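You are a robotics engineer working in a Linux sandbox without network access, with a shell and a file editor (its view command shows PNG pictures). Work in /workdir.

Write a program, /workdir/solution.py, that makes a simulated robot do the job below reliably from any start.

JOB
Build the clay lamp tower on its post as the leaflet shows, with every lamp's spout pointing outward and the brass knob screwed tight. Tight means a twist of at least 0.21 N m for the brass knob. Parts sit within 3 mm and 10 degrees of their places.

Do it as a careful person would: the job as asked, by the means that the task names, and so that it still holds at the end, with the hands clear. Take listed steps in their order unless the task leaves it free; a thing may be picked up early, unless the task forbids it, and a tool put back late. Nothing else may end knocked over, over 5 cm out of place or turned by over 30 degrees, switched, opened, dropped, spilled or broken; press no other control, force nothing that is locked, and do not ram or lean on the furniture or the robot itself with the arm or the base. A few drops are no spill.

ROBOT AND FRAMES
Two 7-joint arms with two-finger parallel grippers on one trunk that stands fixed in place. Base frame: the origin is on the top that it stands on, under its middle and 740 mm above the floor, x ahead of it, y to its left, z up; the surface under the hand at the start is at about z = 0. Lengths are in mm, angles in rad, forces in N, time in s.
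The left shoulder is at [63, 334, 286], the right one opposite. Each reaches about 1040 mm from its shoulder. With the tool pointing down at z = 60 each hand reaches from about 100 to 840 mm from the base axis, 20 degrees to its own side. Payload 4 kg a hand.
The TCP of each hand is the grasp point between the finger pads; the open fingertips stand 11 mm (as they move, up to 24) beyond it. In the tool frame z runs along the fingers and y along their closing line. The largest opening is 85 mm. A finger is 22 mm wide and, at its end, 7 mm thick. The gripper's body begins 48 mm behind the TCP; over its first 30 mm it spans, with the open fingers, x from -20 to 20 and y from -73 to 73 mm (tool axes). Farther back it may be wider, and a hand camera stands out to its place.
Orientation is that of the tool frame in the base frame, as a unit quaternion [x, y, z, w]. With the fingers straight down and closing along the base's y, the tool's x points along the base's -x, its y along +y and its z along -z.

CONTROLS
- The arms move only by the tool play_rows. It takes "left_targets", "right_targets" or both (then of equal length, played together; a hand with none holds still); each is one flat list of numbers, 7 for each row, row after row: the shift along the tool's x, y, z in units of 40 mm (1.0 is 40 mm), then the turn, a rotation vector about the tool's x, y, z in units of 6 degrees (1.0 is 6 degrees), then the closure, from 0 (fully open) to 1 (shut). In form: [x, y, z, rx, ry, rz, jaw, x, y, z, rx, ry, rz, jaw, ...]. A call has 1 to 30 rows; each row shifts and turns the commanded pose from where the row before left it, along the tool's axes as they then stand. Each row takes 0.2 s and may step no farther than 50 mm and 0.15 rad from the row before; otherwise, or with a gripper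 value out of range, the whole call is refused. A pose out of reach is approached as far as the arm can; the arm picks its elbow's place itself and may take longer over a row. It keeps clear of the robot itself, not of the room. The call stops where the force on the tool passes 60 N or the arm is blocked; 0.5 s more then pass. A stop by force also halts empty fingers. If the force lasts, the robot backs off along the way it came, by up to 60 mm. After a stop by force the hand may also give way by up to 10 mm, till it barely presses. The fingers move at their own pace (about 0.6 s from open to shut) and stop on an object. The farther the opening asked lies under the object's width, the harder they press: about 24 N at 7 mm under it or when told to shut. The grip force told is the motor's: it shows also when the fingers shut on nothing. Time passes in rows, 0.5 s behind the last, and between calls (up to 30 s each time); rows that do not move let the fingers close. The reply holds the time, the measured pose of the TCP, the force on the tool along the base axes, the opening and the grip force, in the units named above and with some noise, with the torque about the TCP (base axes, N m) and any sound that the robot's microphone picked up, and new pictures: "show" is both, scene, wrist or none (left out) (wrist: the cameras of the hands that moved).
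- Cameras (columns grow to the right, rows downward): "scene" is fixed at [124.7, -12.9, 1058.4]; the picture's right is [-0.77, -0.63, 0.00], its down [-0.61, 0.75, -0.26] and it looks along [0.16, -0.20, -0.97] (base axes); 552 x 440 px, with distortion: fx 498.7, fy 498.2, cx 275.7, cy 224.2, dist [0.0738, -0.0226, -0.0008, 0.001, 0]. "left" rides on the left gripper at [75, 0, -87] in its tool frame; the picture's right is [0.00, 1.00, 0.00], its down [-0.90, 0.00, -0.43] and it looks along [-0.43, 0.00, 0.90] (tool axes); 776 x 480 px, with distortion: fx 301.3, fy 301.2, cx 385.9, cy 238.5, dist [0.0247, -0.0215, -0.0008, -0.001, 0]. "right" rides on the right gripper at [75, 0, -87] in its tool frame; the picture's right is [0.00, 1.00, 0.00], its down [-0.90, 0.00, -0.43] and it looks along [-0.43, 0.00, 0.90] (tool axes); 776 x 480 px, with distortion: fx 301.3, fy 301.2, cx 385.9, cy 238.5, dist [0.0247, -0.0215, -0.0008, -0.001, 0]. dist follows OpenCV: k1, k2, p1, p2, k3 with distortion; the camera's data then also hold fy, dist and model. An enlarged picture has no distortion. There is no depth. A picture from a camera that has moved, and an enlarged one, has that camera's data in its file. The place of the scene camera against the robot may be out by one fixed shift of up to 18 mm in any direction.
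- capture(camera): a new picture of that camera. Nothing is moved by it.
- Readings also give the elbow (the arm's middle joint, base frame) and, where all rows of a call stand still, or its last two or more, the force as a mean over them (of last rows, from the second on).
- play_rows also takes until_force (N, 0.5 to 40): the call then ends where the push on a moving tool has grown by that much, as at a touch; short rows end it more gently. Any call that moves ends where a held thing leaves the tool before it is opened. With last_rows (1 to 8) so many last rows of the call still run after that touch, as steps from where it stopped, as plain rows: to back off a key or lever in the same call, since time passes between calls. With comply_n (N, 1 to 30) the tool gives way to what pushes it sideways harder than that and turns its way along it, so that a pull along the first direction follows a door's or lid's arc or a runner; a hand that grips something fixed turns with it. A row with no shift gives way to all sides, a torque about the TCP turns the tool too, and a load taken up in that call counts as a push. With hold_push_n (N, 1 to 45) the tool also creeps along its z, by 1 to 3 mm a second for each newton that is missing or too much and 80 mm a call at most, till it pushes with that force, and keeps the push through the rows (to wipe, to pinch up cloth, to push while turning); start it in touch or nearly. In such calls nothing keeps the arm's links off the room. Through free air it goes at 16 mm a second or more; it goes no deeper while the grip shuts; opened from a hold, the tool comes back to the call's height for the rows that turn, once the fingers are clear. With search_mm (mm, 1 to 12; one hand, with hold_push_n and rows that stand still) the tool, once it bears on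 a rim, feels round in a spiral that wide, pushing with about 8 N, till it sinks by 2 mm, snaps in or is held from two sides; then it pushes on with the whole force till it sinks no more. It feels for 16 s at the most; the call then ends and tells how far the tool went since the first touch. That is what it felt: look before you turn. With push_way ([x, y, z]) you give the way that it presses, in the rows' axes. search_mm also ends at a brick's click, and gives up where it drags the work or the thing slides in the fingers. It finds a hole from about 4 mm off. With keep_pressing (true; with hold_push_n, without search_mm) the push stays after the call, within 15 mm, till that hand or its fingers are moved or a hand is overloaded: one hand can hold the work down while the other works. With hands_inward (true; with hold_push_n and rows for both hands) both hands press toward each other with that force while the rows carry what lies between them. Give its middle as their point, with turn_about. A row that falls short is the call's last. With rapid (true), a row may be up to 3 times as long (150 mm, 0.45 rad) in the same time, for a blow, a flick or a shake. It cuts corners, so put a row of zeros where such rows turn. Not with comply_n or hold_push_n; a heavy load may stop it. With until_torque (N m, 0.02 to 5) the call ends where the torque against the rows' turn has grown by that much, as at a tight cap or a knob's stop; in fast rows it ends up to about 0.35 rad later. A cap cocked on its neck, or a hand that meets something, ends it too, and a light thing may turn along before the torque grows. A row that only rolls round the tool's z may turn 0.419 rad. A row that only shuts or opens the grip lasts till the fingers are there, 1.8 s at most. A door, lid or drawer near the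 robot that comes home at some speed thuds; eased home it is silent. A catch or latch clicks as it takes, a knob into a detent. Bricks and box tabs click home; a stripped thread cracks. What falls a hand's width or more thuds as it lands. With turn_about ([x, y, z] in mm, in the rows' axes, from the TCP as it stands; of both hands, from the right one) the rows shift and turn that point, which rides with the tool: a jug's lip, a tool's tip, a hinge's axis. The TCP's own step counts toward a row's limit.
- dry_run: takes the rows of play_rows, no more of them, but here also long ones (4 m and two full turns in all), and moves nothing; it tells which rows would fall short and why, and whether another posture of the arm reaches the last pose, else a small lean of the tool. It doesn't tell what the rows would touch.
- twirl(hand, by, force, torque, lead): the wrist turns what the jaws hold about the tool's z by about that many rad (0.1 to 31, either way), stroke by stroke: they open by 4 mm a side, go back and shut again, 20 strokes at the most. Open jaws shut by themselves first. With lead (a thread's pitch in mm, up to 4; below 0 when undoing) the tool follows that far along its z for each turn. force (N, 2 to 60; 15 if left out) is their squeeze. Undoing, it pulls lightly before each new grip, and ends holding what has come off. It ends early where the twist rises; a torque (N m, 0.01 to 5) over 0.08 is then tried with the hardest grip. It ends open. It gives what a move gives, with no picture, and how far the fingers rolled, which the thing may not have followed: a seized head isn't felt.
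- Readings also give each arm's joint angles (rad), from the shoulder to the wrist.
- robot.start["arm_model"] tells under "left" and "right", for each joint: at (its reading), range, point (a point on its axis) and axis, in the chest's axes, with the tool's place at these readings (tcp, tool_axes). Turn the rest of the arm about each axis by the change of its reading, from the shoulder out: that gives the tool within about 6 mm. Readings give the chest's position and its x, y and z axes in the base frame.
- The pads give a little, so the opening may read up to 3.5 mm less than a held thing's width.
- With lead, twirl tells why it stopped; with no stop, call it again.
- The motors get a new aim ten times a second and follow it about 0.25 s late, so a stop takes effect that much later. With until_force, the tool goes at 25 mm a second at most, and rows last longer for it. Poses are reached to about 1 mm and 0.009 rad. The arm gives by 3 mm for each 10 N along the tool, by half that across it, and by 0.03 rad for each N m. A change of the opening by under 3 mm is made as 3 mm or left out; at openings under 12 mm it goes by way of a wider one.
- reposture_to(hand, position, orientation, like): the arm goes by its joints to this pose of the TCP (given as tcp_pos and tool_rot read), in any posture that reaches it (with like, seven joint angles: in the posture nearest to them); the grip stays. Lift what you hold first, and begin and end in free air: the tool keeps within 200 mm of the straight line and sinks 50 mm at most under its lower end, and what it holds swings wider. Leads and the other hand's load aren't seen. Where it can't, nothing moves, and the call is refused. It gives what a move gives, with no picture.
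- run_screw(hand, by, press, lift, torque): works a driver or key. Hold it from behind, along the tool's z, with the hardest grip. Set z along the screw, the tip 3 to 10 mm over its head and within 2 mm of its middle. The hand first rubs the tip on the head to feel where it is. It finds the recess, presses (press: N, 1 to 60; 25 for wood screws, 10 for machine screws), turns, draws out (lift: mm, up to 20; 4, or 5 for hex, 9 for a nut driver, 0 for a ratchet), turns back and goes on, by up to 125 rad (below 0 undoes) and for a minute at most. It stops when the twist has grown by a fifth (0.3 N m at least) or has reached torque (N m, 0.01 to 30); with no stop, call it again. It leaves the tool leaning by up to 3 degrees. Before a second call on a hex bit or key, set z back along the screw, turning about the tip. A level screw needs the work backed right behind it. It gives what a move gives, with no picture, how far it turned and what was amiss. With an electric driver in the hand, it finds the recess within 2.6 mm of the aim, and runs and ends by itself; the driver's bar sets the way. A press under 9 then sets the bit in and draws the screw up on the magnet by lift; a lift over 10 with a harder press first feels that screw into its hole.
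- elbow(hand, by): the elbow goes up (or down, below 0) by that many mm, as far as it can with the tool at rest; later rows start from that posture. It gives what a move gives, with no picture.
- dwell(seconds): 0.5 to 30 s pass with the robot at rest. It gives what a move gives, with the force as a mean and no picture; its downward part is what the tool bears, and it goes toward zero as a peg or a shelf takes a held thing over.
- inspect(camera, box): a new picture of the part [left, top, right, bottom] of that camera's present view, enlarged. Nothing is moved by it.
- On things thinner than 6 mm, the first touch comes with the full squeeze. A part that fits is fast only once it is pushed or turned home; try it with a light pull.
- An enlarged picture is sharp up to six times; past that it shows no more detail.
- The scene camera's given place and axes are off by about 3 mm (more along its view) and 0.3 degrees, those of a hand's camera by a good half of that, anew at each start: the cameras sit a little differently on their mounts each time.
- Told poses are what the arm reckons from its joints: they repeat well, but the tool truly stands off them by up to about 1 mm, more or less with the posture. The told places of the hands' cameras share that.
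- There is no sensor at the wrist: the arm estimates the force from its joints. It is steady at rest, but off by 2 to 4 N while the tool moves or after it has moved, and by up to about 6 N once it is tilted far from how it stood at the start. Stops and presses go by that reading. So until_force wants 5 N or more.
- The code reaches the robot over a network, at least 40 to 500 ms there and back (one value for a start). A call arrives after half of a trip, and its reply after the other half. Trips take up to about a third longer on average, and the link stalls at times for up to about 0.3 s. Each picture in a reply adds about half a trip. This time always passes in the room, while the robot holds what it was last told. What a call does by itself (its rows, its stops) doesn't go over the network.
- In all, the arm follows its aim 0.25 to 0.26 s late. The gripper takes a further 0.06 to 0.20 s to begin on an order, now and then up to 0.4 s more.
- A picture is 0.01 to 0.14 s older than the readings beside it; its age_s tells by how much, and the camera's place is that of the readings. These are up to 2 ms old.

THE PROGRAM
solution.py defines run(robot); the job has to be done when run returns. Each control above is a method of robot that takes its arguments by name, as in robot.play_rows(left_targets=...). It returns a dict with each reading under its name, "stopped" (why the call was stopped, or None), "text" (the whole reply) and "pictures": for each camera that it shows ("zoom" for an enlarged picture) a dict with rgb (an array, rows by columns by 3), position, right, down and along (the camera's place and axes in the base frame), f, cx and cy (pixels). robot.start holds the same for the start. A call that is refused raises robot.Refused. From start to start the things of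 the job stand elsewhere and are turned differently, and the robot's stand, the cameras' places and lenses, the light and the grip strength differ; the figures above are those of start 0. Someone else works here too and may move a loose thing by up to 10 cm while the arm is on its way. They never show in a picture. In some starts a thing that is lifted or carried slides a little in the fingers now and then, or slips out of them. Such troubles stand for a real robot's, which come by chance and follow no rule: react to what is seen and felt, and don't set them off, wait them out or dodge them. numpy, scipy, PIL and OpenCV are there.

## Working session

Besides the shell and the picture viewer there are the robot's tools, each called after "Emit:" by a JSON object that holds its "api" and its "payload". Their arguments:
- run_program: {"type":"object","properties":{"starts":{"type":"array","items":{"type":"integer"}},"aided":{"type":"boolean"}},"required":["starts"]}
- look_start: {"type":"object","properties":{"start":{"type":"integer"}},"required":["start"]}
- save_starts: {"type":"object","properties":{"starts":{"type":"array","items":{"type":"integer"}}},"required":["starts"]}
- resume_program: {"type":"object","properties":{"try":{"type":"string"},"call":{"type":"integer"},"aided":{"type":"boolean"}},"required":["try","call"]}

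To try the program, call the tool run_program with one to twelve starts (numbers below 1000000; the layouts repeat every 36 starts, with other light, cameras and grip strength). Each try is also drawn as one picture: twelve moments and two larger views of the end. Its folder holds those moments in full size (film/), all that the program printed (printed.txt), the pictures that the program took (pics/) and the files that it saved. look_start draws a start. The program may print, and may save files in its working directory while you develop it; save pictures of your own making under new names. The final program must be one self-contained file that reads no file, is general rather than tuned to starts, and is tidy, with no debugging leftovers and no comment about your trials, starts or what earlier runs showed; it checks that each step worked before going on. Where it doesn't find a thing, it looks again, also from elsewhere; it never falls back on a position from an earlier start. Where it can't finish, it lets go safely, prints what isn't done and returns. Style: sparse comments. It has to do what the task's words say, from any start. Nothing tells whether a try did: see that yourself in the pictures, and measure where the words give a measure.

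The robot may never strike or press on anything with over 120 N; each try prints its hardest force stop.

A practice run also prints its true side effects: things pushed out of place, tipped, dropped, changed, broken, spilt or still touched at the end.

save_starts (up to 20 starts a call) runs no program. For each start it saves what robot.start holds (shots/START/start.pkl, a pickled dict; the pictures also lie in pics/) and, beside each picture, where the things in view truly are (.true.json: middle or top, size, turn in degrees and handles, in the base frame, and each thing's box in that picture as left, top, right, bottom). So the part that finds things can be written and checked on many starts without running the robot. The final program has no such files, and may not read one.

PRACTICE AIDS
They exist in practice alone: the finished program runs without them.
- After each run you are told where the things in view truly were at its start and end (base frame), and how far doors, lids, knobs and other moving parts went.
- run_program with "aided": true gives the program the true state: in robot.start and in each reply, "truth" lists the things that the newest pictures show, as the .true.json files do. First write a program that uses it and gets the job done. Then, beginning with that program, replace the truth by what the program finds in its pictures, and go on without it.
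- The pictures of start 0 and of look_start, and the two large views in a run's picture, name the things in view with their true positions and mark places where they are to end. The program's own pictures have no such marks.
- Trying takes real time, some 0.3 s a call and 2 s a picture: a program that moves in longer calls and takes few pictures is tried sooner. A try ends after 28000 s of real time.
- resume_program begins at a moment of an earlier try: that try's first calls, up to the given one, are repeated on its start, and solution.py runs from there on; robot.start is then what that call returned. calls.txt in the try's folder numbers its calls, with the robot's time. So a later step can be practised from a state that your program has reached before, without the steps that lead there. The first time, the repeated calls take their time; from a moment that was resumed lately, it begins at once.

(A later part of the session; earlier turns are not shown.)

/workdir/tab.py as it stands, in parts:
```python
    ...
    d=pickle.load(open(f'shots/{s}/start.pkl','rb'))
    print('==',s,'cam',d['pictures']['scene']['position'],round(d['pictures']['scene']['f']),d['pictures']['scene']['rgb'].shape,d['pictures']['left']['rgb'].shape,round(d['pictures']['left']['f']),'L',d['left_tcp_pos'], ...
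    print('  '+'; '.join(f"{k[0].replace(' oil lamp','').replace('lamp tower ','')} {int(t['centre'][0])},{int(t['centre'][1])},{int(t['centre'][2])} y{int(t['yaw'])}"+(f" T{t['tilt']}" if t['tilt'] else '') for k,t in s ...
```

View /workdir/my/m0.png

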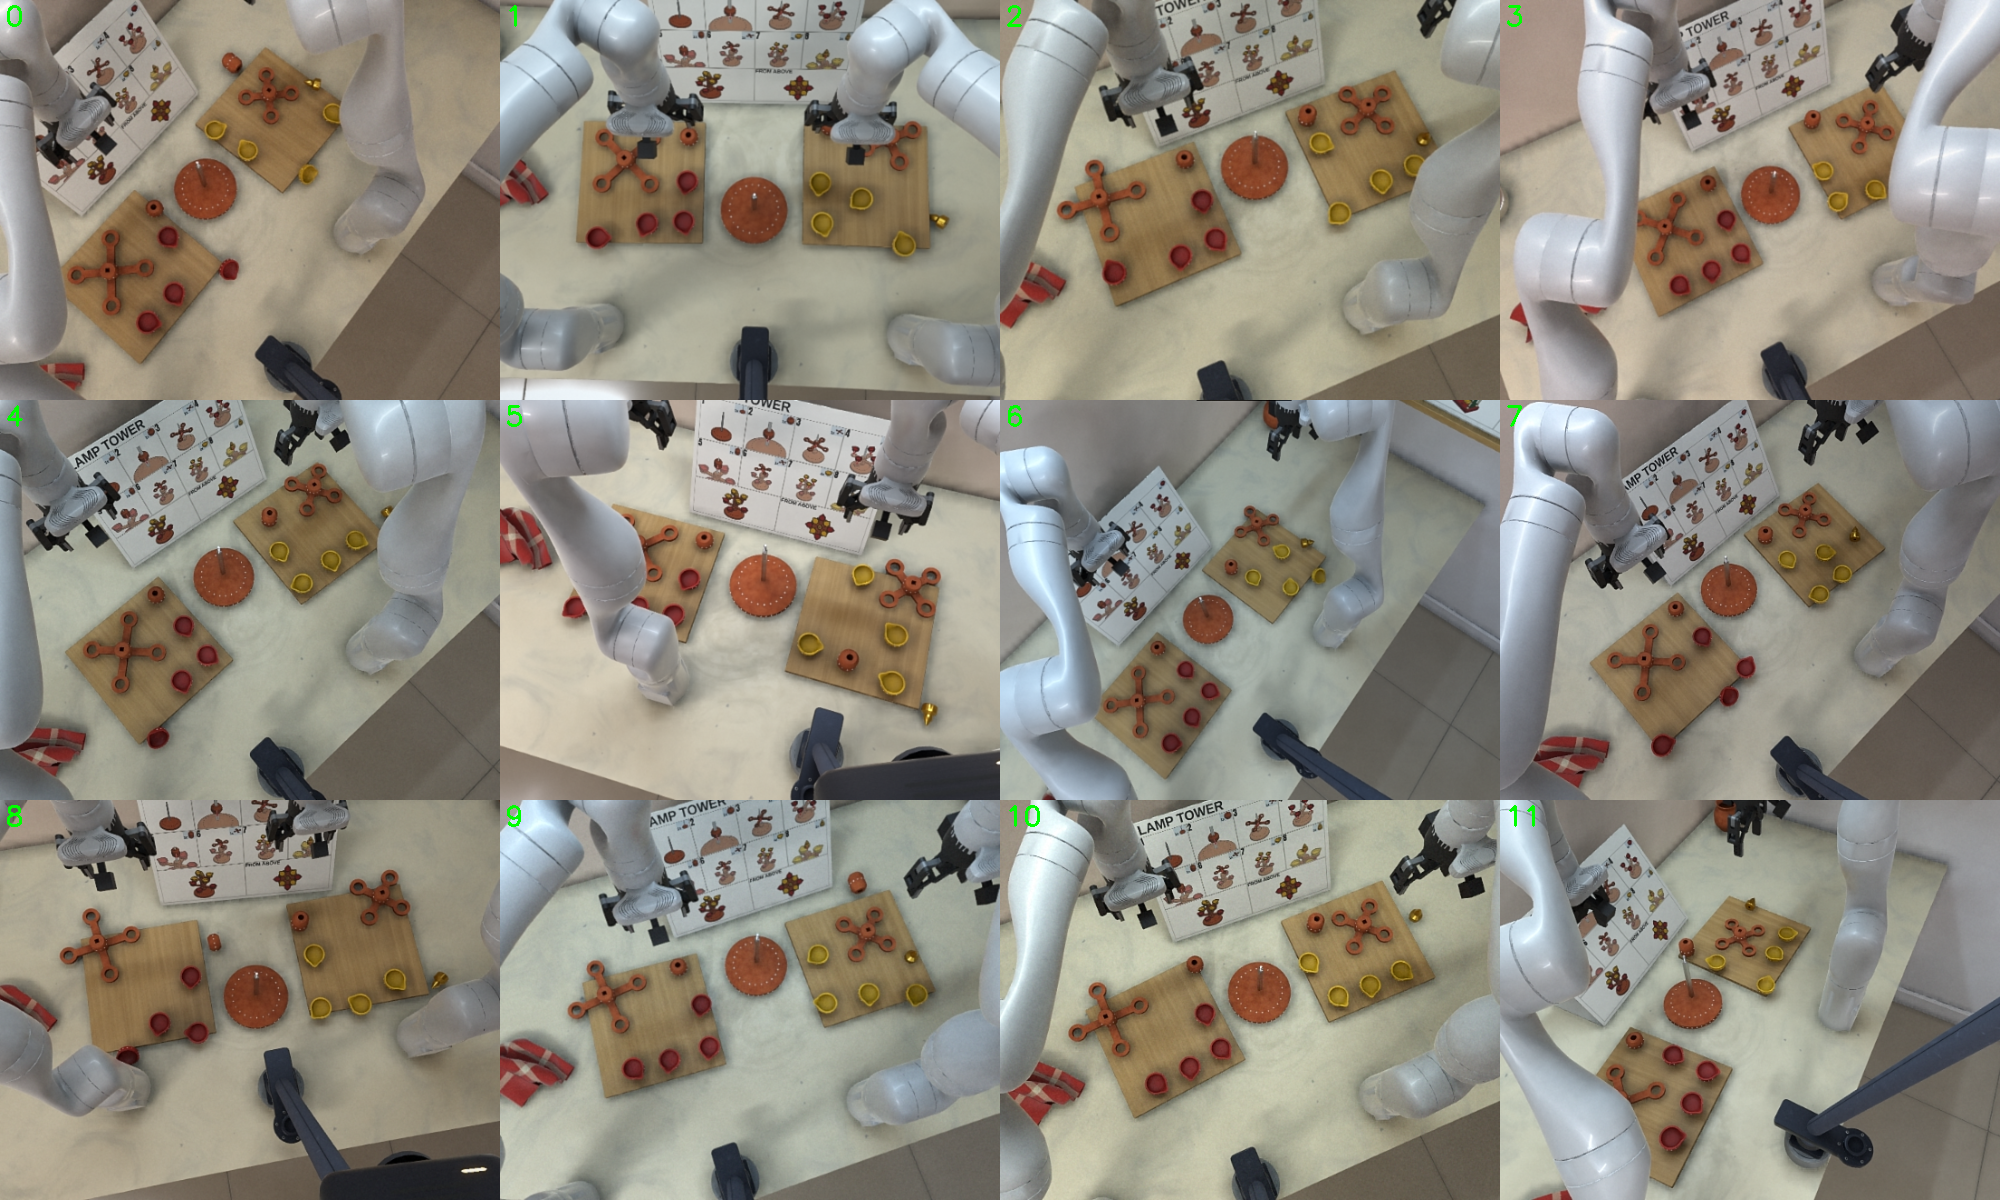

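View /workdir/my/m1.png

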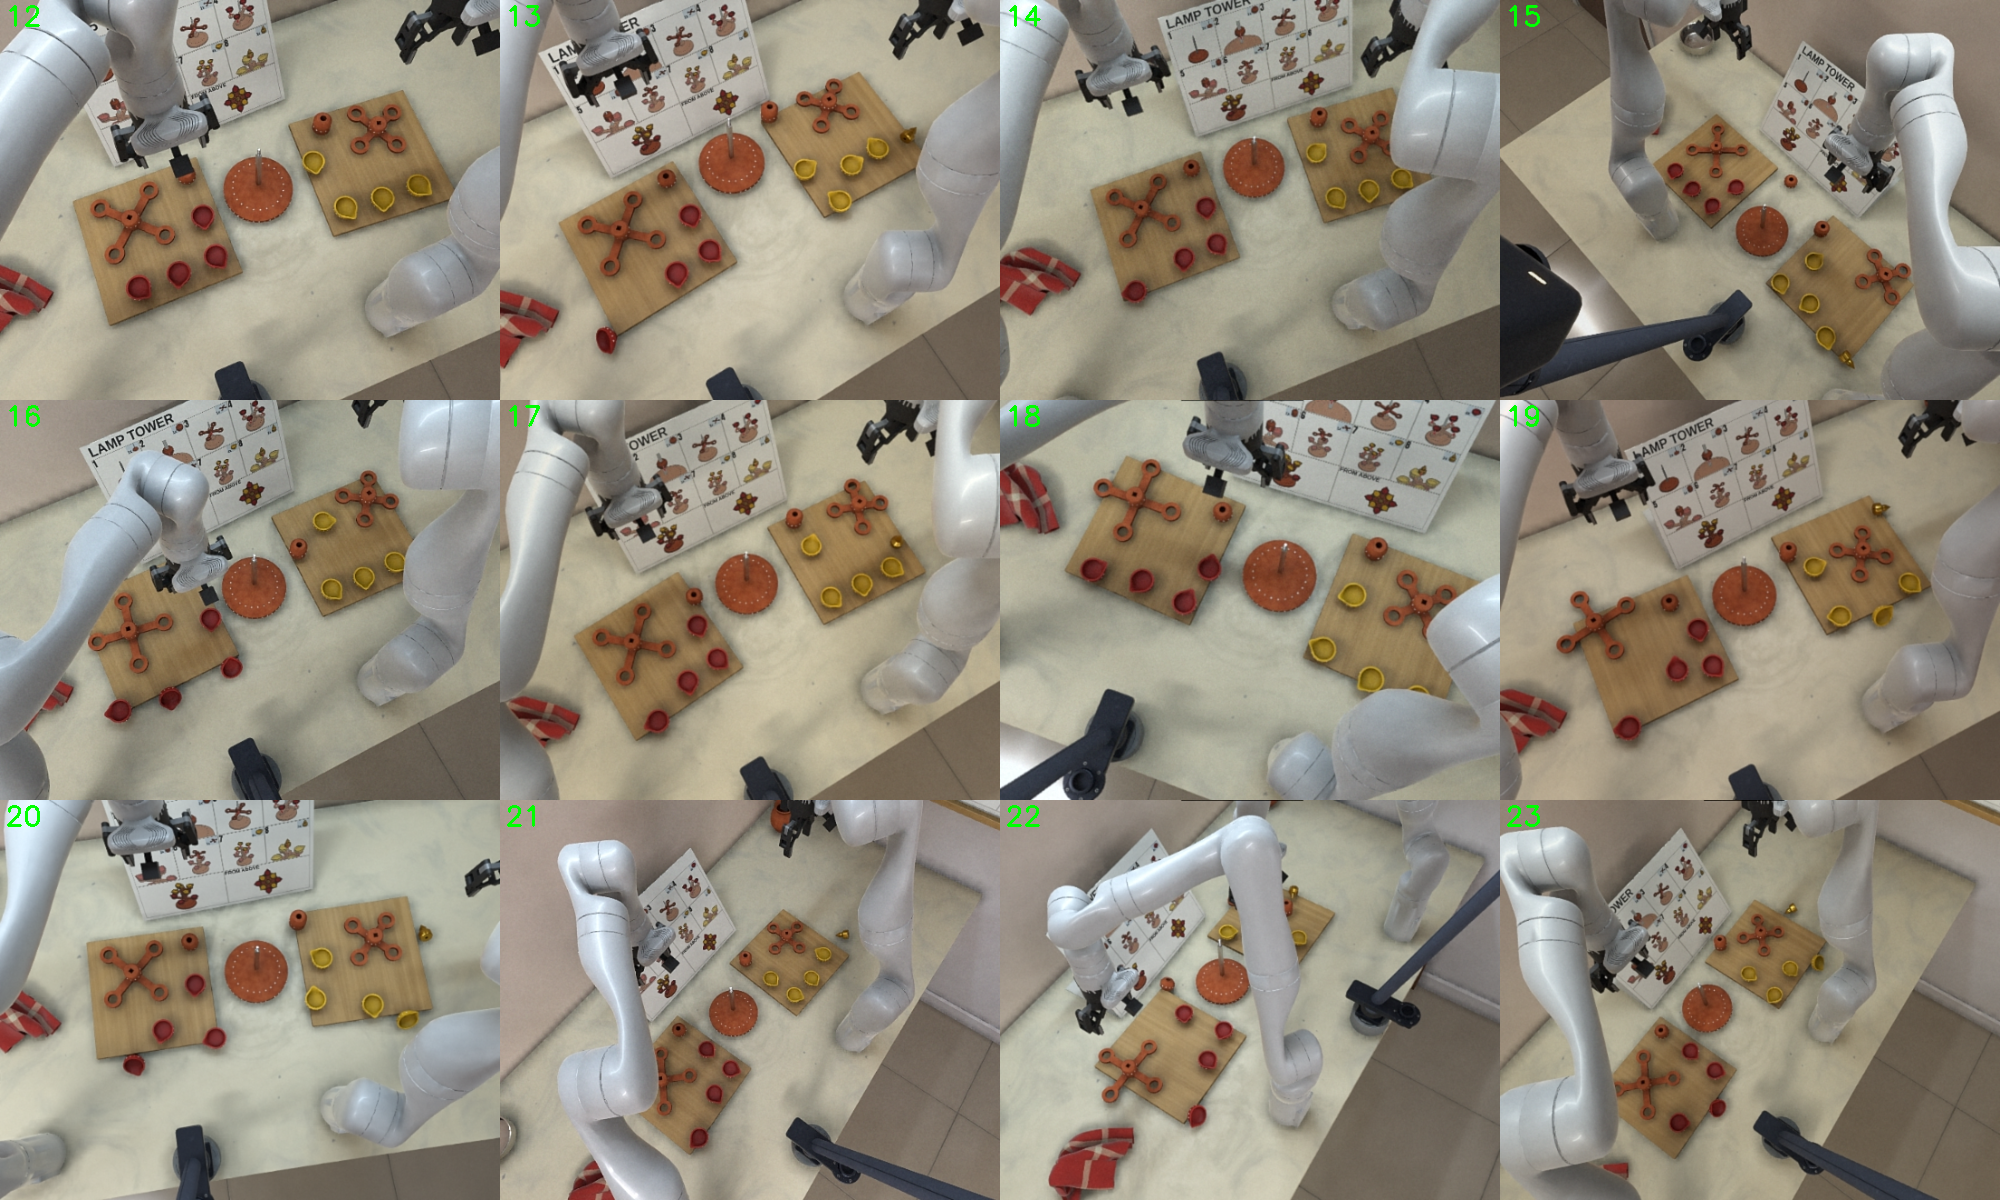

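View /workdir/my/m2.png

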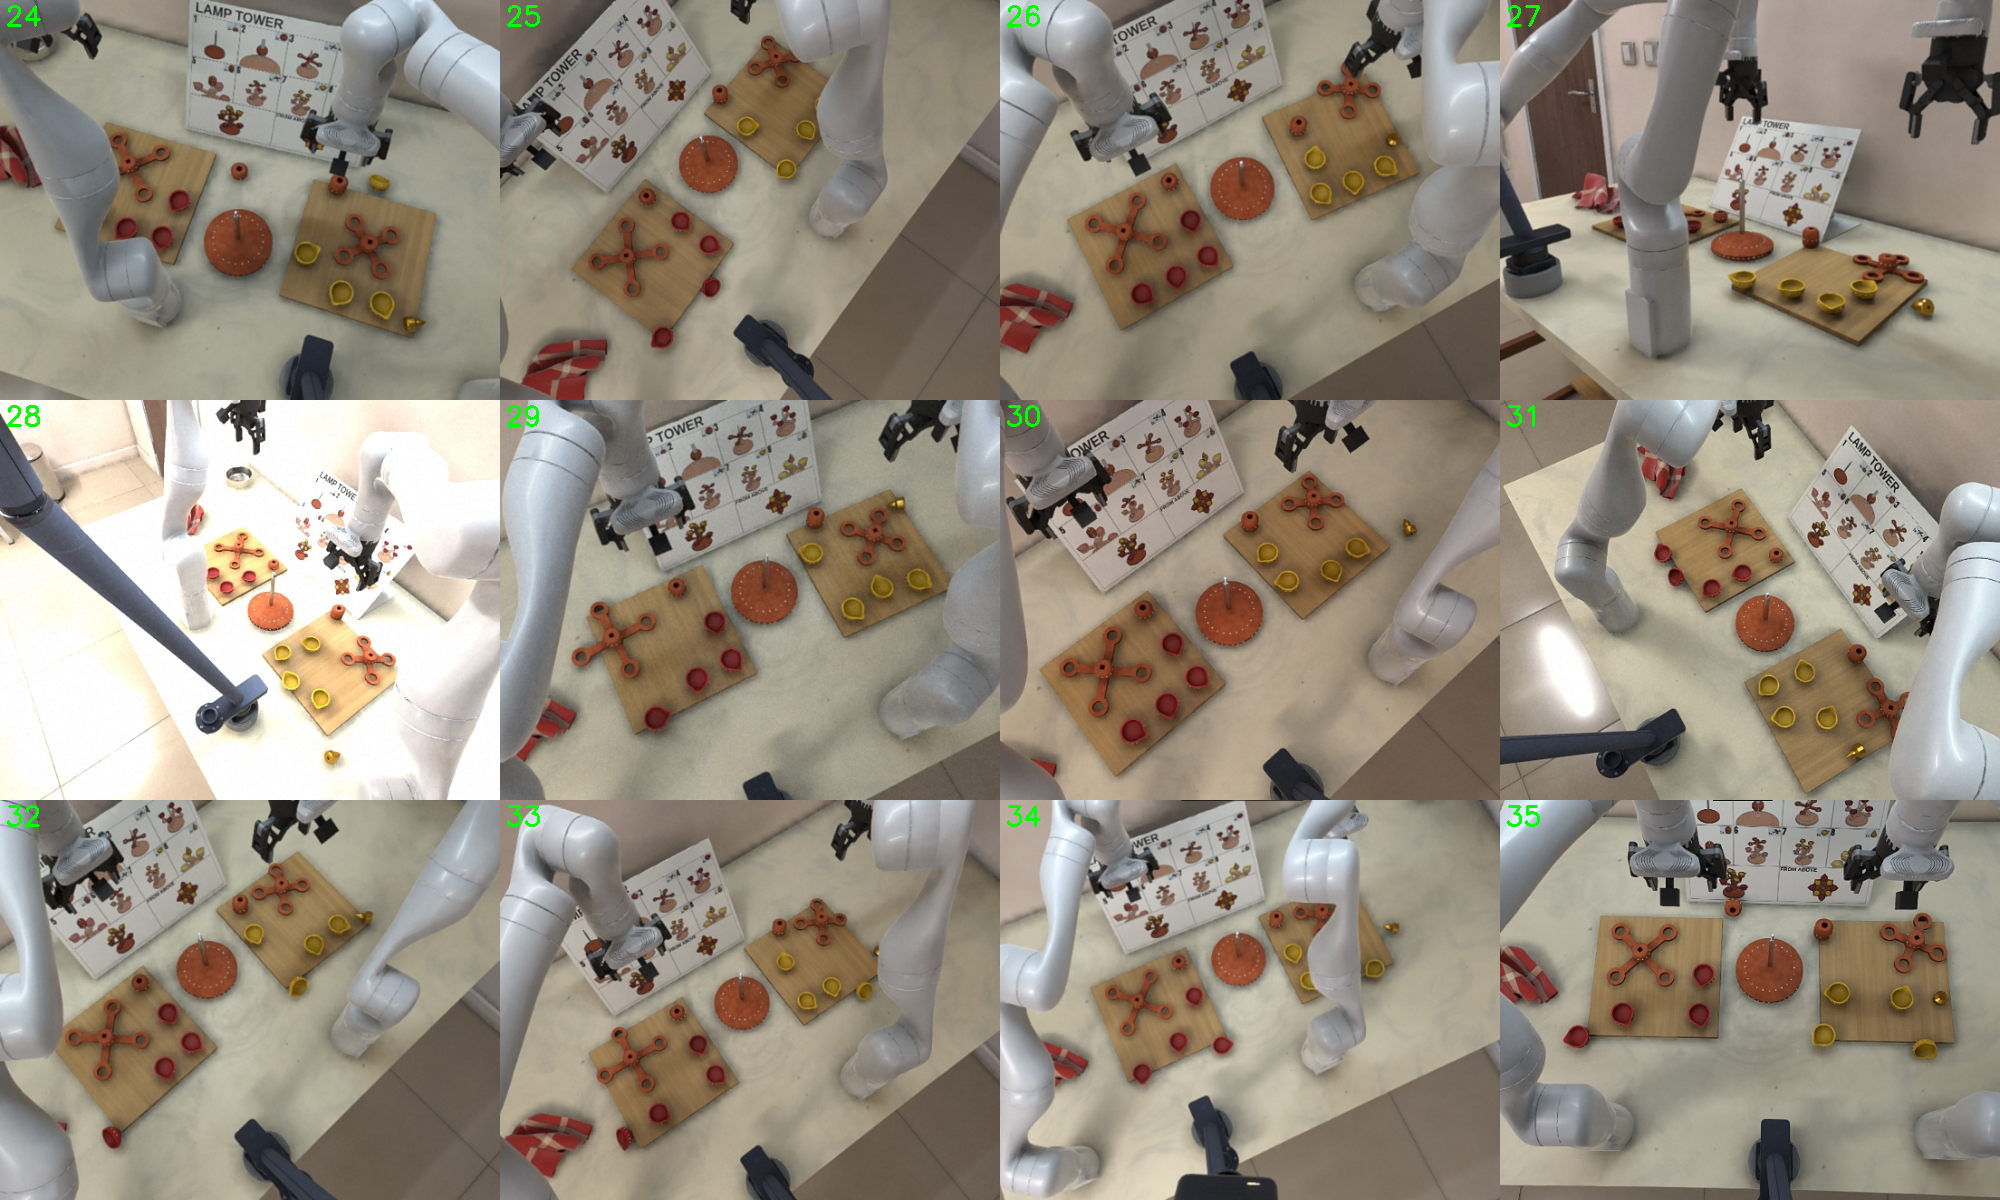

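```bash
cd /workdir; cat > solution.py <<'E'
import numpy as np, cv2
from scipy.spatial.transform import Rotation as Ro
def proj(p,X):
    d=np.array(X,float)-p['position']
    return np.array([p['cx']+p['f']*d@p['right']/(d@p['along']),p['cy']+p['f']*d@p['down']/(d@p['along'])])
def run(robot):
    s=robot.start
    print(s.keys()); print(s['truth'])
    p=s['pictures']['scene']
    r=robot.inspect(camera='scene',box=[170,0,410,160])
    z=r['pictures']['zoom']; print({k:(v.shape if k=='rgb' else v) for k,v in z.items()}); print(r['text'])
    cv2.imwrite('leaf.png',z['rgb'][:,:,::-1])
    r=robot.inspect(camera='scene',box=[170,0,290,90])
    z=r['pictures']['zoom']; print({k:(v.shape if k=='rgb' else v) for k,v in z.items()}); print(r['text'])
    r=robot.inspect(camera='scene',box=[280,0,400,90])
    r=robot.inspect(camera='scene',box=[180,70,400,160])
    r=robot.dry_run(left_targets=[0,0,-1,0,0,0,0, 0,0,0,0,0,25,0, 0,0,0,0,0,25,0])
    print(r)
E
```

```text
(no output)
```

Emit:
{"api": "run_program", "payload": {"starts": [14], "aided": true}}

```text
start 14: the program ran to its end; ended at 2 s after 5 calls; force stops 0; side effects: none; picture: runs/004_start14/film.png
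truly, at the start (base frame, mm): lamp tower foot middle [442.0, -237.0, 97.0], turned -86.0 degrees; short bead middle [488.0, -95.0, 26.0], turned -90.0 degrees; wide tier middle [433.0, 45.0, 28.0], turned -45.0 degrees; red oil lamp middle [289.0, -91.0, 25.0], turned -75.0 degrees; red oil lamp middle [284.0, -9.0, 25.0], turned -110.0 degrees; red oil lamp middle [256.0, 117.0, 25.0], turned 174.0 degrees; red oil lamp middle [379.0, -94.0, 25.0], turned -100.0 degrees; tall bead middle [499.0, -428.0, 35.0], turned -132.0 degrees; narrow tier middle [412.0, -530.0, 28.0], turned 172.0 degrees; yellow oil lamp middle [293.0, -387.0, 25.0], turned -78.0 degrees; yellow oil lamp middle [283.0, -464.0, 25.0], turned -113.0 degrees; yellow oil lamp middle [281.0, -550.0, 25.0], turned -63.0 degrees; yellow oil lamp middle [417.0, -390.0, 25.0], turned 24.0 degrees; brass knob middle [444.0, -637.0, 27.0], turned -159.0 degrees; narrow tier board middle [386.0, -492.0, 6.0], turned -93.0 degrees; leaflet middle [661.0, -344.0, 133.0], turned -91.0 degrees
truly, at the end (base frame, mm): lamp tower foot middle [442.0, -237.0, 97.0], turned -86.0 degrees; short bead middle [488.0, -95.0, 26.0], turned -90.0 degrees; wide tier middle [433.0, 45.0, 28.0], turned -45.0 degrees; red oil lamp middle [289.0, -91.0, 25.0], turned -75.0 degrees; red oil lamp middle [284.0, -9.0, 25.0], turned -110.0 degrees; red oil lamp middle [256.0, 117.0, 25.0], turned 174.0 degrees; red oil lamp middle [379.0, -94.0, 25.0], turned -100.0 degrees; tall bead middle [499.0, -428.0, 35.0], turned -132.0 degrees; narrow tier middle [412.0, -530.0, 28.0], turned 172.0 degrees; yellow oil lamp middle [293.0, -387.0, 25.0], turned -78.0 degrees; yellow oil lamp middle [283.0, -464.0, 25.0],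 turned -113.0 degrees; yellow oil lamp middle [281.0, -550.0, 25.0], turned -63.0 degrees; yellow oil lamp middle [417.0, -390.0, 25.0], turned 24.0 degrees; brass knob middle [444.0, -637.0, 27.0], turned -159.0 degrees; narrow tier board middle [386.0, -492.0, 6.0], turned -93.0 degrees; leaflet middle [661.0, -344.0, 133.0], turned -91.0 degrees
posture of the arm reaches the last pose)', 'left hand would fall short': 'row 2, 3 (row 2: joint 6, 7 at its end (1 is at the shoulder); short by 2.0 mm and 1.798 rad; another posture of the arm reaches the last pose)', 'truth': [{'name': 'lamp tower foot', 'centre': [442.0, -237.0, 97.0], 'size': [150.0, 150.0, 193.0], 'yaw': -86.0, 'tilt': 0, 'foot_top_z': [0.0, 193.0]}, {'name': 'short bead', 'centre': [488.0, -95.0, 26.0], 'size': [40.0, 40.0, 28.0], 'yaw': -90.0, 'tilt': 0, 'foot_top_z': [12.0, 40.0]}, {'name': 'wide tier', 'centre': [433.0, 45.0, 28.0], 'size': [192.0, 192.0, 32.0], 'yaw': -45.0, 'tilt': 0, 'foot_top_z': [12.0, 44.0]}, {'name': 'red oil lamp', 'centre': [289.0, -91.0, 25.0], 'size': [48.0, 56.0, 25.0], 'yaw': -75.0, 'tilt': 0, 'foot_top_z': [12.0, 37.0]}, {'name': 'red oil lamp', 'centre': [284.0, -9.0, 25.0], 'size': [48.0, 56.0, 25.0], 'yaw': -110.0, 'tilt': 0, 'foot_top_z': [12.0, 37.0]}, {'name': 'red oil lamp', 'centre': [256.0, 117.0, 25.0], 'size': [48.0, 56.0, 25.0], 'yaw': 174.0, 'tilt': 0, 'foot_top_z': [12.0, 37.0]}, {'name': 'red oil lamp', 'centre': [379.0, -94.0, 25.0], 'size': [48.0, 56.0, 25.0], 'yaw': -100.0, 'tilt': 0, 'foot_top_z': [12.0, 37.0]}, {'name': 'tall bead', 'centre': [499.0, -428.0, 35.0], 'size': [40.0, 40.0, 46.0], 'yaw': -132.0, 'tilt': 0, 'foot_top_z': [12.0, 58.0]}, {'name': 'narrow tier', 'centre': [412.0, -530.0, 28.0], 'size': [121.0, 121.0, 32.0], 'yaw': 172.0, 'tilt':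 0, 'foot_top_z': [12.0, 44.0]}, {'name': 'yellow oil lamp', 'centre': [293.0, -387.0, 25.0], 'size': [48.0, 56.0, 25.0], 'yaw': -78.0, 'tilt': 0, 'foot_top_z': [12.0, 37.0]}, {'name': 'yellow oil lamp', 'centre': [283.0, -464.0, 25.0], 'size': [48.0, 56.0, 25.0], 'yaw': -113.0, 'tilt': 0, 'foot_top_z': [12.0, 37.0]}, {'name': 'yellow oil lamp', 'centre': [281.0, -550.0, 25.0], 'size': [48.0, 56.0, 25.0], 'yaw': -63.0, 'tilt': 0, 'foot_top_z': [12.0, 37.0]}, {'name': 'yellow oil lamp', 'centre': [417.0, -390.0, 25.0], 'size': [48.0, 56.0, 25.0], 'yaw': 24.0, 'tilt': 0, 'foot_top_z': [12.0, 37.0]}, {'name': 'brass knob', 'centre': [444.0, -637.0, 27.0], 'size': [30.0, 30.0, 42.0], 'yaw': -159.0, 'tilt': 90, 'foot_top_z': [12.0, 42.0]}, {'name': 'narrow tier board', 'centre': [386.0, -492.0, 6.0], 'size': [280.0, 280.0, 12.0], 'yaw': -93.0, 'tilt': 0, 'foot_top_z': [0.0, 12.0]}, {'name': 'leaflet', 'centre': [661.0, -344.0, 133.0], 'size': [420.0, 193.0, 265.0], 'yaw': -91.0, 'tilt': 0, 'foot_top_z': [0.0, 265.0]}], 'pictures': {}}
```

```bash
cd /workdir; ls -R runs/004_start14; cat runs/004_start14/calls.txt; cut -c1-600 runs/004_start14/printed.txt | tail -n +3 | head -40
```

```text
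runs/004_start14:
calls.txt
film
film.png
leaf.png
pics
printed.txt
solution.py

runs/004_start14/film:
00_0s.png
01_0s.png
02_0s.png
03_0s.png
04_0s.png
05_0s.png
06_2s.png
07_2s.png
08_2s.png
09_2s.png
10_2s.png
11_2s.png

runs/004_start14/pics:
000_left.json
000_left.png
000_right.json
000_right.png
000_scene.json
000_scene.png
001_zoom.json
001_zoom.png
002_zoom.json
002_zoom.png
003_zoom.json
003_zoom.png
004_zoom.json
004_zoom.png
1 0.1 s inspect
2 0.5 s inspect
3 0.8 s inspect
4 1.2 s inspect
5 1.5 s dry_run
{'position': array([ 100.4,  -92.6, 1068.5]), 'right': array([-0.3555, -0.9347,  0.    ]), 'down': array([-0.9027,  0.3433, -0.2594]), 'along': array([ 0.2425, -0.0922, -0.9658]), 'f': 1169.8, 'cx': 243.5, 'cy': 513.1, 'age_s': 0.082, 'rgb': (443, 552, 3)}
2.31 times; it has an f, cx and cy of its own
{'position': array([ 100.4,  -92.6, 1068.5]), 'right': array([-0.3555, -0.9347,  0.    ]), 'down': array([-0.9027,  0.3433, -0.2594]), 'along': array([ 0.2425, -0.0922, -0.9658]), 'f': 2342.0, 'cx': 486.0, 'cy': 1027.2, 'age_s': 0.079, 'rgb': (443, 552, 3)}
4.63 times; it has an f, cx and cy of its own
{'stopped': None, 'text': 'left hand would fall short: row 2, 3 (row 2: joint 6, 7 at its end (1 is at the shoulder); short by 2.0 mm and 1.798 rad; another posture of the arm reaches the last pose)', 'left hand would fall short': 'row 2, 3 (row 2: joint 6, 7 at its end (1 is at the shoulder); short by 2.0 mm and 1.798 rad; another posture of the arm reaches the last pose)', 'truth': [{'name': 'lamp tower foot', 'centre': [442.0, -237.0, 97.0], 'size': [150.0, 150.0, 193.0], 'yaw': -86.0, 'tilt': 0, 'foot_top_z': [0.0, 193.0]}, {'name': 'short bead', 'centre': [488.0, -95.0, 26.0], 'size': [40
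```

View /workdir/runs/004_start14/film.png

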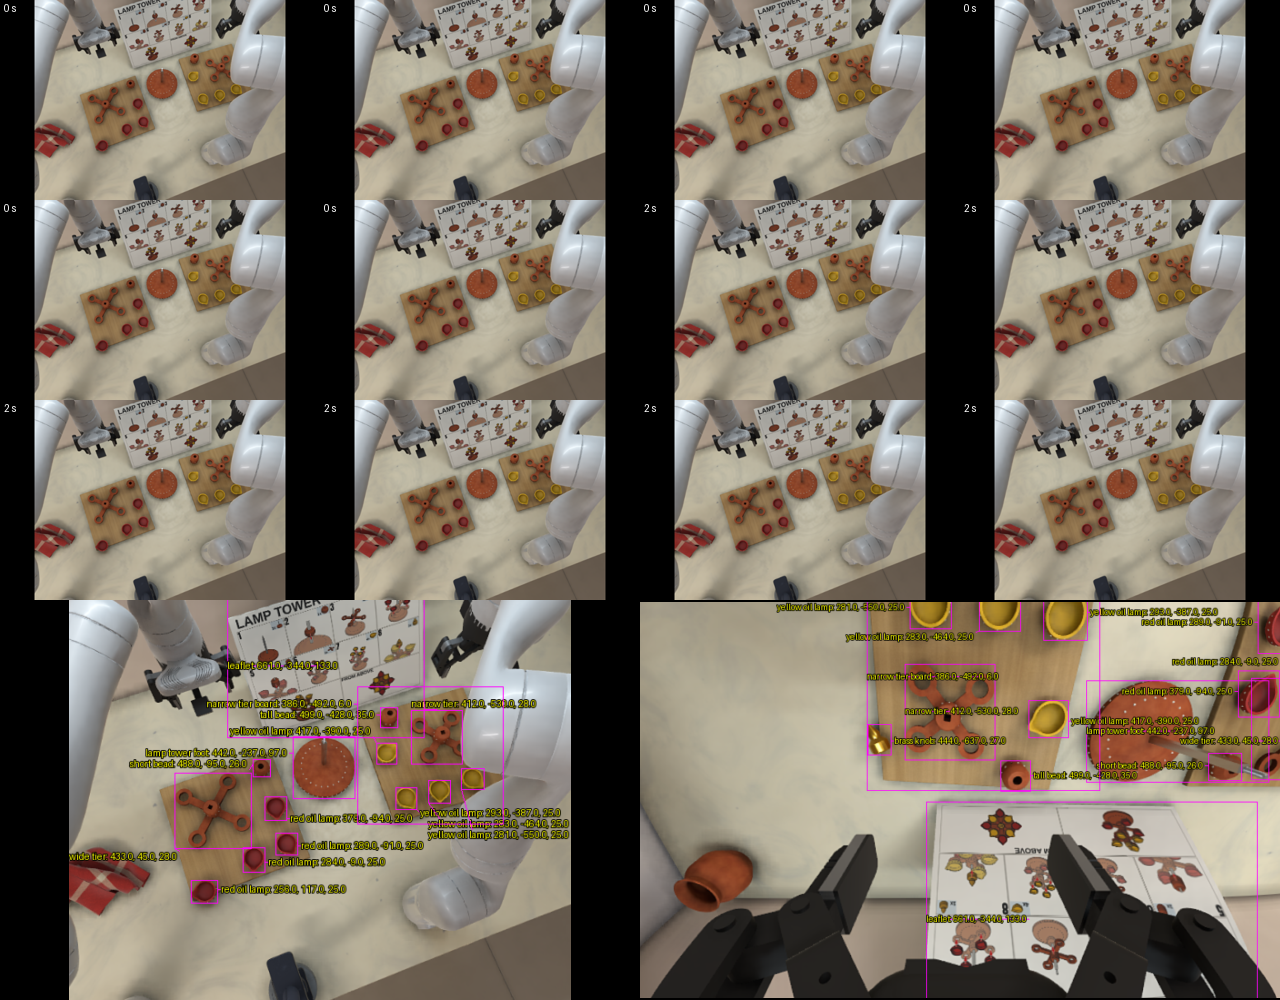

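```bash
cd /workdir; python3 -c "
import cv2,numpy as np
ims=[cv2.resize(cv2.imread(f'runs/004_start14/pics/00{i}_zoom.png'),None,fx=1.5,fy=1.5,interpolation=cv2.INTER_CUBIC) for i in (1,2,3,4)]
cv2.imwrite('my/a.png',np.vstack([np.hstack(ims[:2]),np.hstack(ims[2:])]))
"
```

```text
(no output)
```

View /workdir/my/a.png

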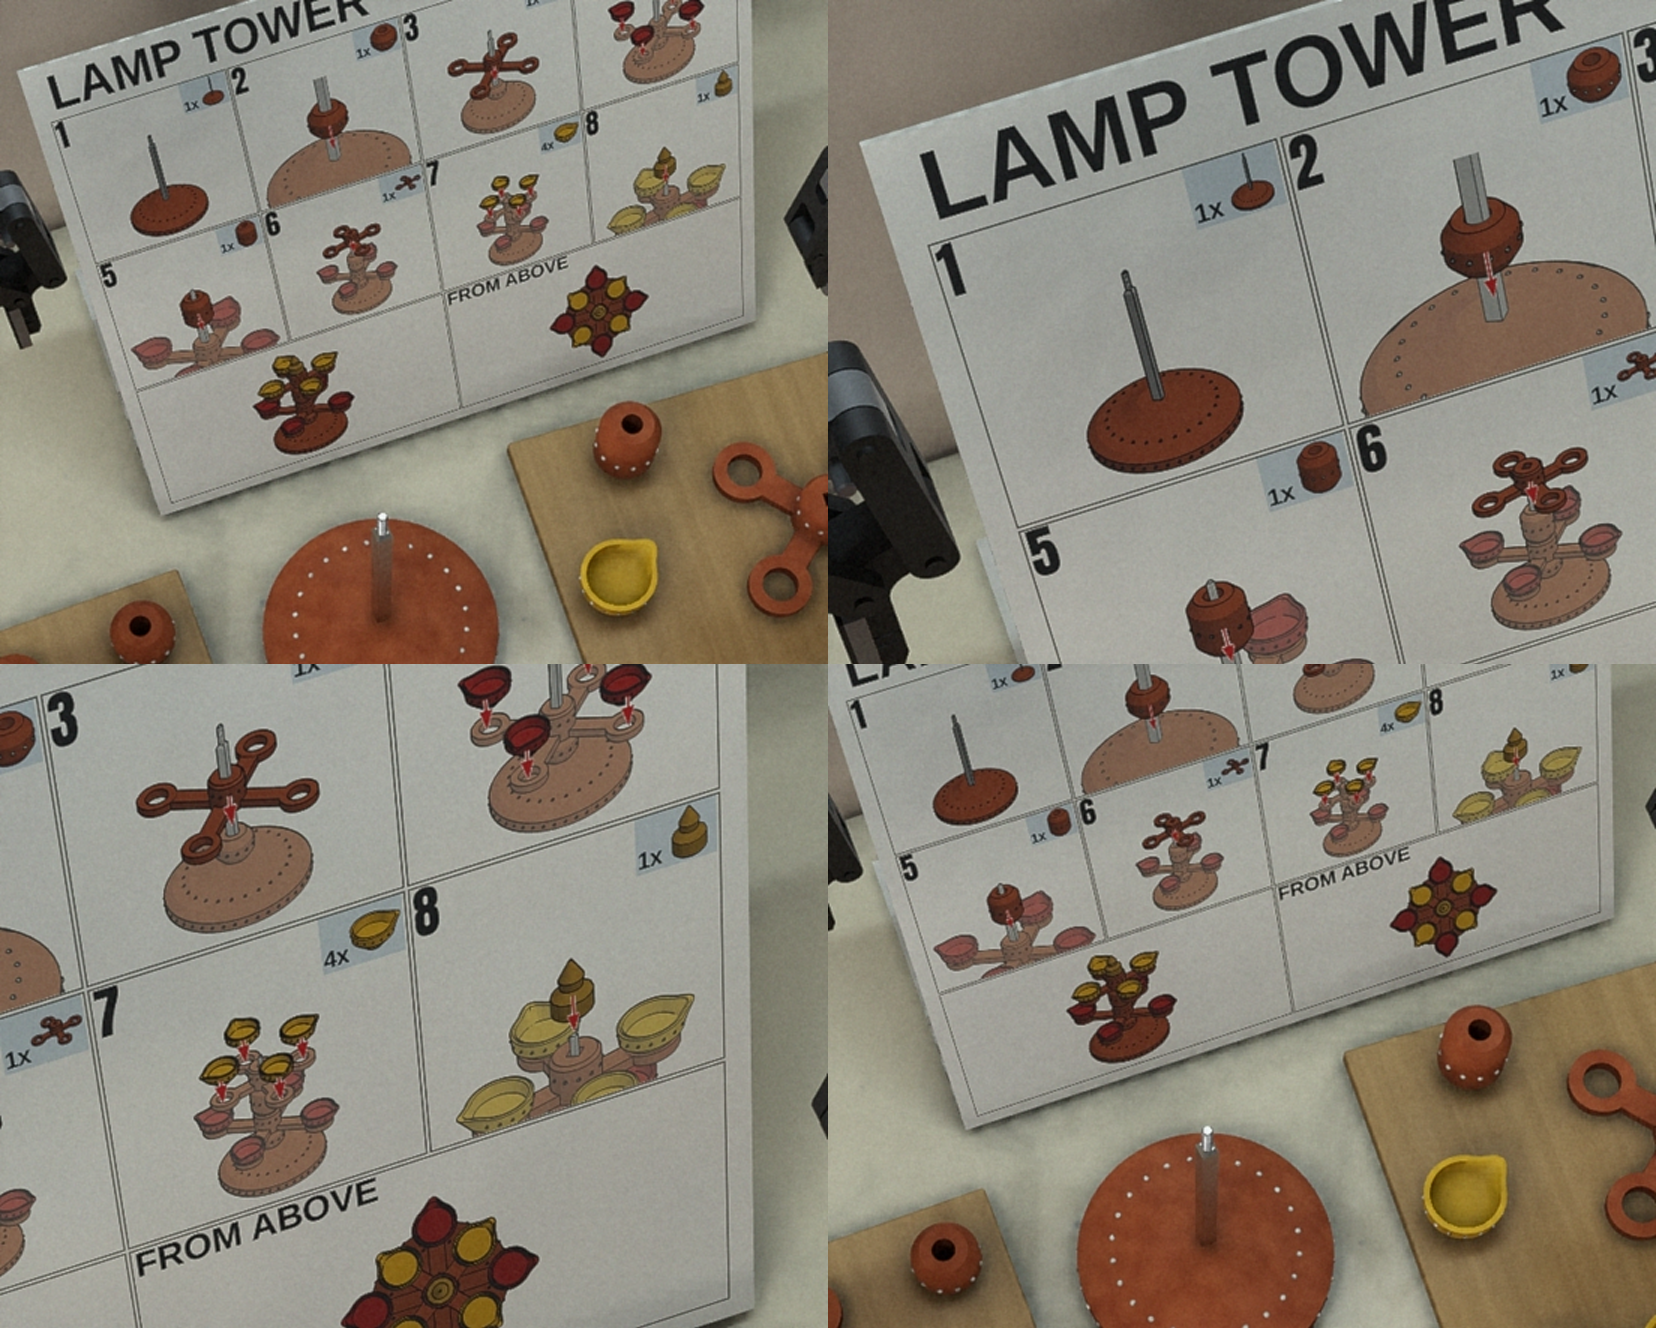

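```bash
cd /workdir; mkdir -p dev; cat > dev/xlib.py <<'E'
import numpy as np, cv2, time, pickle
from scipy.spatial.transform import Rotation as Ro
np.set_printoptions(precision=2,suppress=True,linewidth=160)
def unit(v): v=np.asarray(v,float); return v/np.linalg.norm(v)
def rot(ax,a): return Ro.from_rotvec(unit(ax)*a).as_matrix()
def toolR(az,tilt=0):
    # az: heading of the tool's -x when upright; tilt>0: camera on the upper side
    D=np.diag([-1.,1,-1])
    return rot([0,0,1],az)@rot([0,1,0],tilt)@D
def proj(p,X):
    d=np.array(X,float)-p['position']
    return np.array([p['cx']+p['f']*d@p['right']/(d@p['along']),p['cy']+p['f']*d@p['down']/(d@p['along'])])
class X:
    def __init__(s,robot):
        s.r=robot; s.last=dict(robot.start); s.jaw={'left':0,'right':0}; s.pics={}
    def up(s,r):
        s.last.update(r); return r
    def pose(s,h):
        return np.array(s.last[h+'_tcp_pos']),Ro.from_quat(s.last[h+'_tool_rot']).as_matrix()
    def move(s,h,p,R=None,jaw=None,step=40,**kw):
        p0,R0=s.pose(h); R=R0 if R is None else R; p=np.array(p,float)
        if jaw is not None: s.jaw[h]=jaw
        rv=Ro.from_matrix(R0.T@R).as_rotvec()
        n=int(max(1,np.ceil(np.linalg.norm(p-p0)/step),np.ceil(np.linalg.norm(rv)/0.14)))
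        rows=[]; Rc=R0
        for i in range(n):
            rows.append(list(Rc.T@(p-p0)/n/40)+list(rv/n/np.radians(6))+[s.jaw[h]])
            Rc=Rc@Ro.from_rotvec(rv/n).as_matrix()
        t=time.time()
        for i in range(0,n,30):
            r=s.up(s.r.play_rows(**{h+'_targets':[float(v) for row in rows[i:i+30] for v in row]},**kw))
        p1,R1=s.pose(h)
        print(h,'n',n,'err',p1-p,np.degrees(Ro.from_matrix(R.T@R1).as_rotvec()),'q',r[h+'_joint angles'],'F',r[h+'_wrist_force'],'op',r[h+'_opening'],r['stopped'],'t',r['time'],round(time.time()-t,1))
        return r
    def grip(s,h,j):
        s.jaw[h]=j
        r=s.up(s.r.play_rows(**{h+'_targets':[0,0,0,0,0,0,j]}))
        print('grip',h,j,r[h+'_opening'],r[h+'_finger_force'],r['time']); return r
    def repost(s,h,p,R,like=None):
        kw={} if like is None else {'like':[float(v) for v in like]}
        r=s.up(s.r.reposture_to(hand=h,position=[float(v) for v in p],orientation=[float(v) for v in Ro.from_matrix(R).as_quat()],**kw))
        print('repost',h,s.pose(h)[0]-p,r[h+'_joint angles'],r['time']); return r
    def shot(s,name,cam):
        p=s.r.capture(camera=cam)['pictures'][cam]; s.keep(name,p,cam); return p
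    def keep(s,name,p,cam):
        p=dict(p); p['state']={k:v for k,v in s.last.items() if k not in('pictures','text')}
        s.pics[name]=p; cv2.imwrite('x_'+name+'.png',p['rgb'][:,:,::-1]); pickle.dump(p,open('x_'+name+'.pkl','wb'))
    def zoom(s,name,cam,Xw,rad):
        if cam=='scene': c=s.r.start['pictures']['scene']
        else:
            p,R=s.pose(cam); c=dict(s.r.start['pictures'][cam])
            c.update(position=p+R@[75,0,-87],right=R@[0,1,0],down=R@[-.9026,0,-.4305],along=R@[-.4305,0,.9026])
        u=proj(c,Xw); k=rad*c['f']/((np.array(Xw)-c['position'])@c['along'])
        H,W=c['rgb'].shape[:2]
        box=[max(0,u[0]-k*W/H),max(0,u[1]-k),min(W,u[0]+k*W/H),min(H,u[1]+k)]
        p=s.r.inspect(camera=cam,box=[int(v) for v in box])['pictures']['zoom']; s.keep(name,p,cam); return p
E
cat > dev/e1.py <<'E'
def run(robot):
    x=X(robot); T=robot.start['truth']
    D=np.radians
    # left camera looks toward -y, level
    x.move('right',[420,-300,330],toolR(0))
    x.move('left',[400,150,380],toolR(0))
    x.repost('left',[400,120,330],toolR(D(-90),D(-64.5)))
    x.shot('L0','left'); x.shot('S0','scene')
    x.move('right',[400,-150,250],toolR(0))
    x.shot('g_open_side','left')
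    x.move('right',[400,-150,250],toolR(D(45)))
    x.move('right',[400,-150,250],toolR(D(90)))
    x.shot('g_open_cam','left')
    x.grip('right',1-40/85)
    x.shot('g_40_cam','left')
    x.grip('right',1)
    x.shot('g_0_cam','left')
    x.move('right',[400,-150,250],toolR(D(0)))
    x.shot('g_0_side','left')
    x.shot('S1','scene')
    x.grip('right',0)
    x.move('right',[400,-300,330],toolR(D(0)))
    x.move('left',[405,85,215],toolR(D(-90),D(-55)))
    x.shot('post0','left')
    x.zoom('post1','left',[405,12,180],22)
    x.zoom('post2','left',[405,12,110],100)
E
cat dev/xlib.py dev/e1.py > solution.py
```

```text
(no output)
```

Emit:
{"api": "run_program", "payload": {"starts": [35], "aided": true}}

```text
start 35: the program ran to its end; ended at 36 s after 23 calls; force stops 0; side effects: none; picture: runs/005_start35/film.png
truly, at the start (base frame, mm): lamp tower foot middle [405.0, 12.0, 97.0], turned -90.0 degrees; short bead middle [552.0, 97.0, 20.0], turned 48.0 degrees; wide tier middle [433.0, 295.0, 28.0], turned -45.0 degrees; red oil lamp middle [289.0, 159.0, 25.0], turned -75.0 degrees; red oil lamp middle [241.0, 415.0, 13.0], turned -164.0 degrees; red oil lamp middle [288.0, 320.0, 25.0], turned -60.0 degrees; red oil lamp middle [379.0, 156.0, 25.0], turned -100.0 degrees; tall bead middle [493.0, -106.0, 35.0], turned 102.0 degrees; narrow tier middle [473.0, -307.0, 28.0], turned -160.0 degrees; yellow oil lamp middle [250.0, -100.0, 25.0], turned -140.0 degrees; yellow oil lamp middle [340.0, -271.0, 25.0], turned 65.0 degrees; yellow oil lamp middle [236.0, -315.0, 16.0], turned -51.0 degrees; yellow oil lamp middle [346.0, -132.0, 25.0], turned -177.0 degrees; brass knob middle [343.0, -355.0, 33.0], turned 90.0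 degrees; narrow tier board middle [388.0, -240.0, 6.0], turned -90.0 degrees; wide tier board middle [388.0, 260.0, 6.0], turned -90.0 degrees
truly, at the end (base frame, mm): lamp tower foot middle [405.0, 12.0, 97.0], turned -90.0 degrees; short bead middle [552.0, 97.0, 20.0], turned 48.0 degrees; wide tier middle [433.0, 295.0, 28.0], turned -45.0 degrees; red oil lamp middle [289.0, 159.0, 25.0], turned -75.0 degrees; red oil lamp middle [241.0, 415.0, 13.0], turned -164.0 degrees; red oil lamp middle [288.0, 320.0, 25.0], turned -60.0 degrees; red oil lamp middle [379.0, 156.0, 25.0], turned -100.0 degrees; tall bead middle [493.0, -106.0, 35.0], turned 102.0 degrees; narrow tier middle [473.0, -307.0, 28.0], turned -160.0 degrees; yellow oil lamp middle [250.0, -100.0, 25.0], turned -140.0 degrees; yellow oil lamp middle [340.0, -271.0, 25.0], turned 65.0 degrees; yellow oil lamp middle [236.0, -315.0, 16.0], turned -51.0 degrees; yellow oil lamp middle [346.0, -132.0, 25.0], turned -177.0 degrees; brass knob middle [343.0, -355.0, 33.0], turned 90.0 degrees; wide tier board middle [388.0, 260.0, 6.0], turned -90.0 degrees; leaflet middle [666.0, -6.0, 133.0], turned -91.0 degrees
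right n 4 err [-0.4 -0.3 -0.1] [-0.23 -0.11 -0.11] q [-0.524, 0.182, -0.717, 1.632, 0.119, 1.372, 2.934] F [0.1, 1.0, 0.6] op 85.2 None t 1.5 1.3
left n 2 err [-0.7 -0.1  0.8] [ 0.   -0.34 -0.11] q [0.016, 0.208, -0.6, 1.426, 0.12, 1.538, 2.531] F [-2.1, -0.4, -1.0] op 85.2 None t 2.6 0.8
repost left [-0.2 -0.1  0.4] [-0.195, 0.3, 0.009, 2.059, -1.115, 1.389, -0.775] 13.1
right n 5 err [ 0.2 -0.2 -0.2] [ 0.    0.   -0.11] q [-0.103, 0.335, -0.773, 1.754, 0.253, 1.155, 2.398] F [0.5, 0.4, 0.3] op 85.2 None t 16.3 2.2
right n 6 err [0.8 0.3 0.3] [ 0.04 -0.11  0.44] q [-0.281, 0.436, -1.075, 1.747, 0.408, 1.204, 3.014] F [0.0, -0.4, -0.7] op 85.2 None t 19.4 2.3
right n 6 err [ 0.2 -0.9  0.3] [-0.16 -0.32  0.16] q [-0.271, 1.173, -2.012, 1.747, 1.073, 1.892, 3.061] F [-1.4, 1.0, 0.4] op 85.2 None t 21.4 1.9
grip right 0.5294117647058824 39.6 0.1 23.1
grip right 1 0.0 27.5 24.8
right n 12 err [0.6 0.2 0. ] [ 0.11  0.   -0.23] q [-0.377, 0.89, -1.709, 1.744, 0.88, 1.569, 1.733] F [-1.0, 0.5, 0.9] op 0.0 None t 28.4 3.3
grip right 0 85.2 0.0 30.9
right n 5 err [-1.4 -0.3  0. ] [-0.34 -0.23  0.11] q [-0.846, 0.85, -1.967, 1.682, 0.791, 1.78, 2.065] F [0.1, 0.9, 0.5] op 85.2 None t 32.8 1.6
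left n 4 err [-0.3 -0.2 -0.8] [ 0.14 -0.38 -0.26] q [-0.054, 0.466, -0.03, 2.152, -1.206, 1.061, -0.616] F [1.0, 0.6, -1.8] op 85.2 None t 34.5 1.5
```

```bash
cd /workdir; cat > mont.py <<'E'
import sys,cv2,numpy as np
# mont.py cols scale files...
cols=int(sys.argv[1]); w=int(sys.argv[2]); fs=sys.argv[3:]
ims=[]
for f in fs:
    im=cv2.imread(f); k=w/im.shape[1]; im=cv2.resize(im,None,fx=k,fy=k,interpolation=cv2.INTER_AREA if k<1 else cv2.INTER_CUBIC)
    cv2.putText(im,f.split('/')[-1][:-4],(4,14),0,0.5,(255,80,0),1); ims.append(im)
h=max(i.shape[0] for i in ims)
ims=[np.pad(i[:,:w],((0,h-i.shape[0]),(0,max(0,w-i.shape[1])),(0,0))) for i in ims]
while len(ims)%cols: ims.append(np.zeros_like(ims[0]))
cv2.imwrite('my/a.png',np.vstack([np.hstack(ims[i:i+cols]) for i in range(0,len(ims),cols)]))
E
cd runs/005_start35; python3 -c "print(1)"; cd /workdir; R=runs/005_start35; python3 mont.py 2 776 $R/x_g_open_side.png $R/x_g_open_cam.png $R/x_g_40_cam.png $R/x_g_0_side.png $R/x_post1.png $R/x_post2.png
```

```text
1
```

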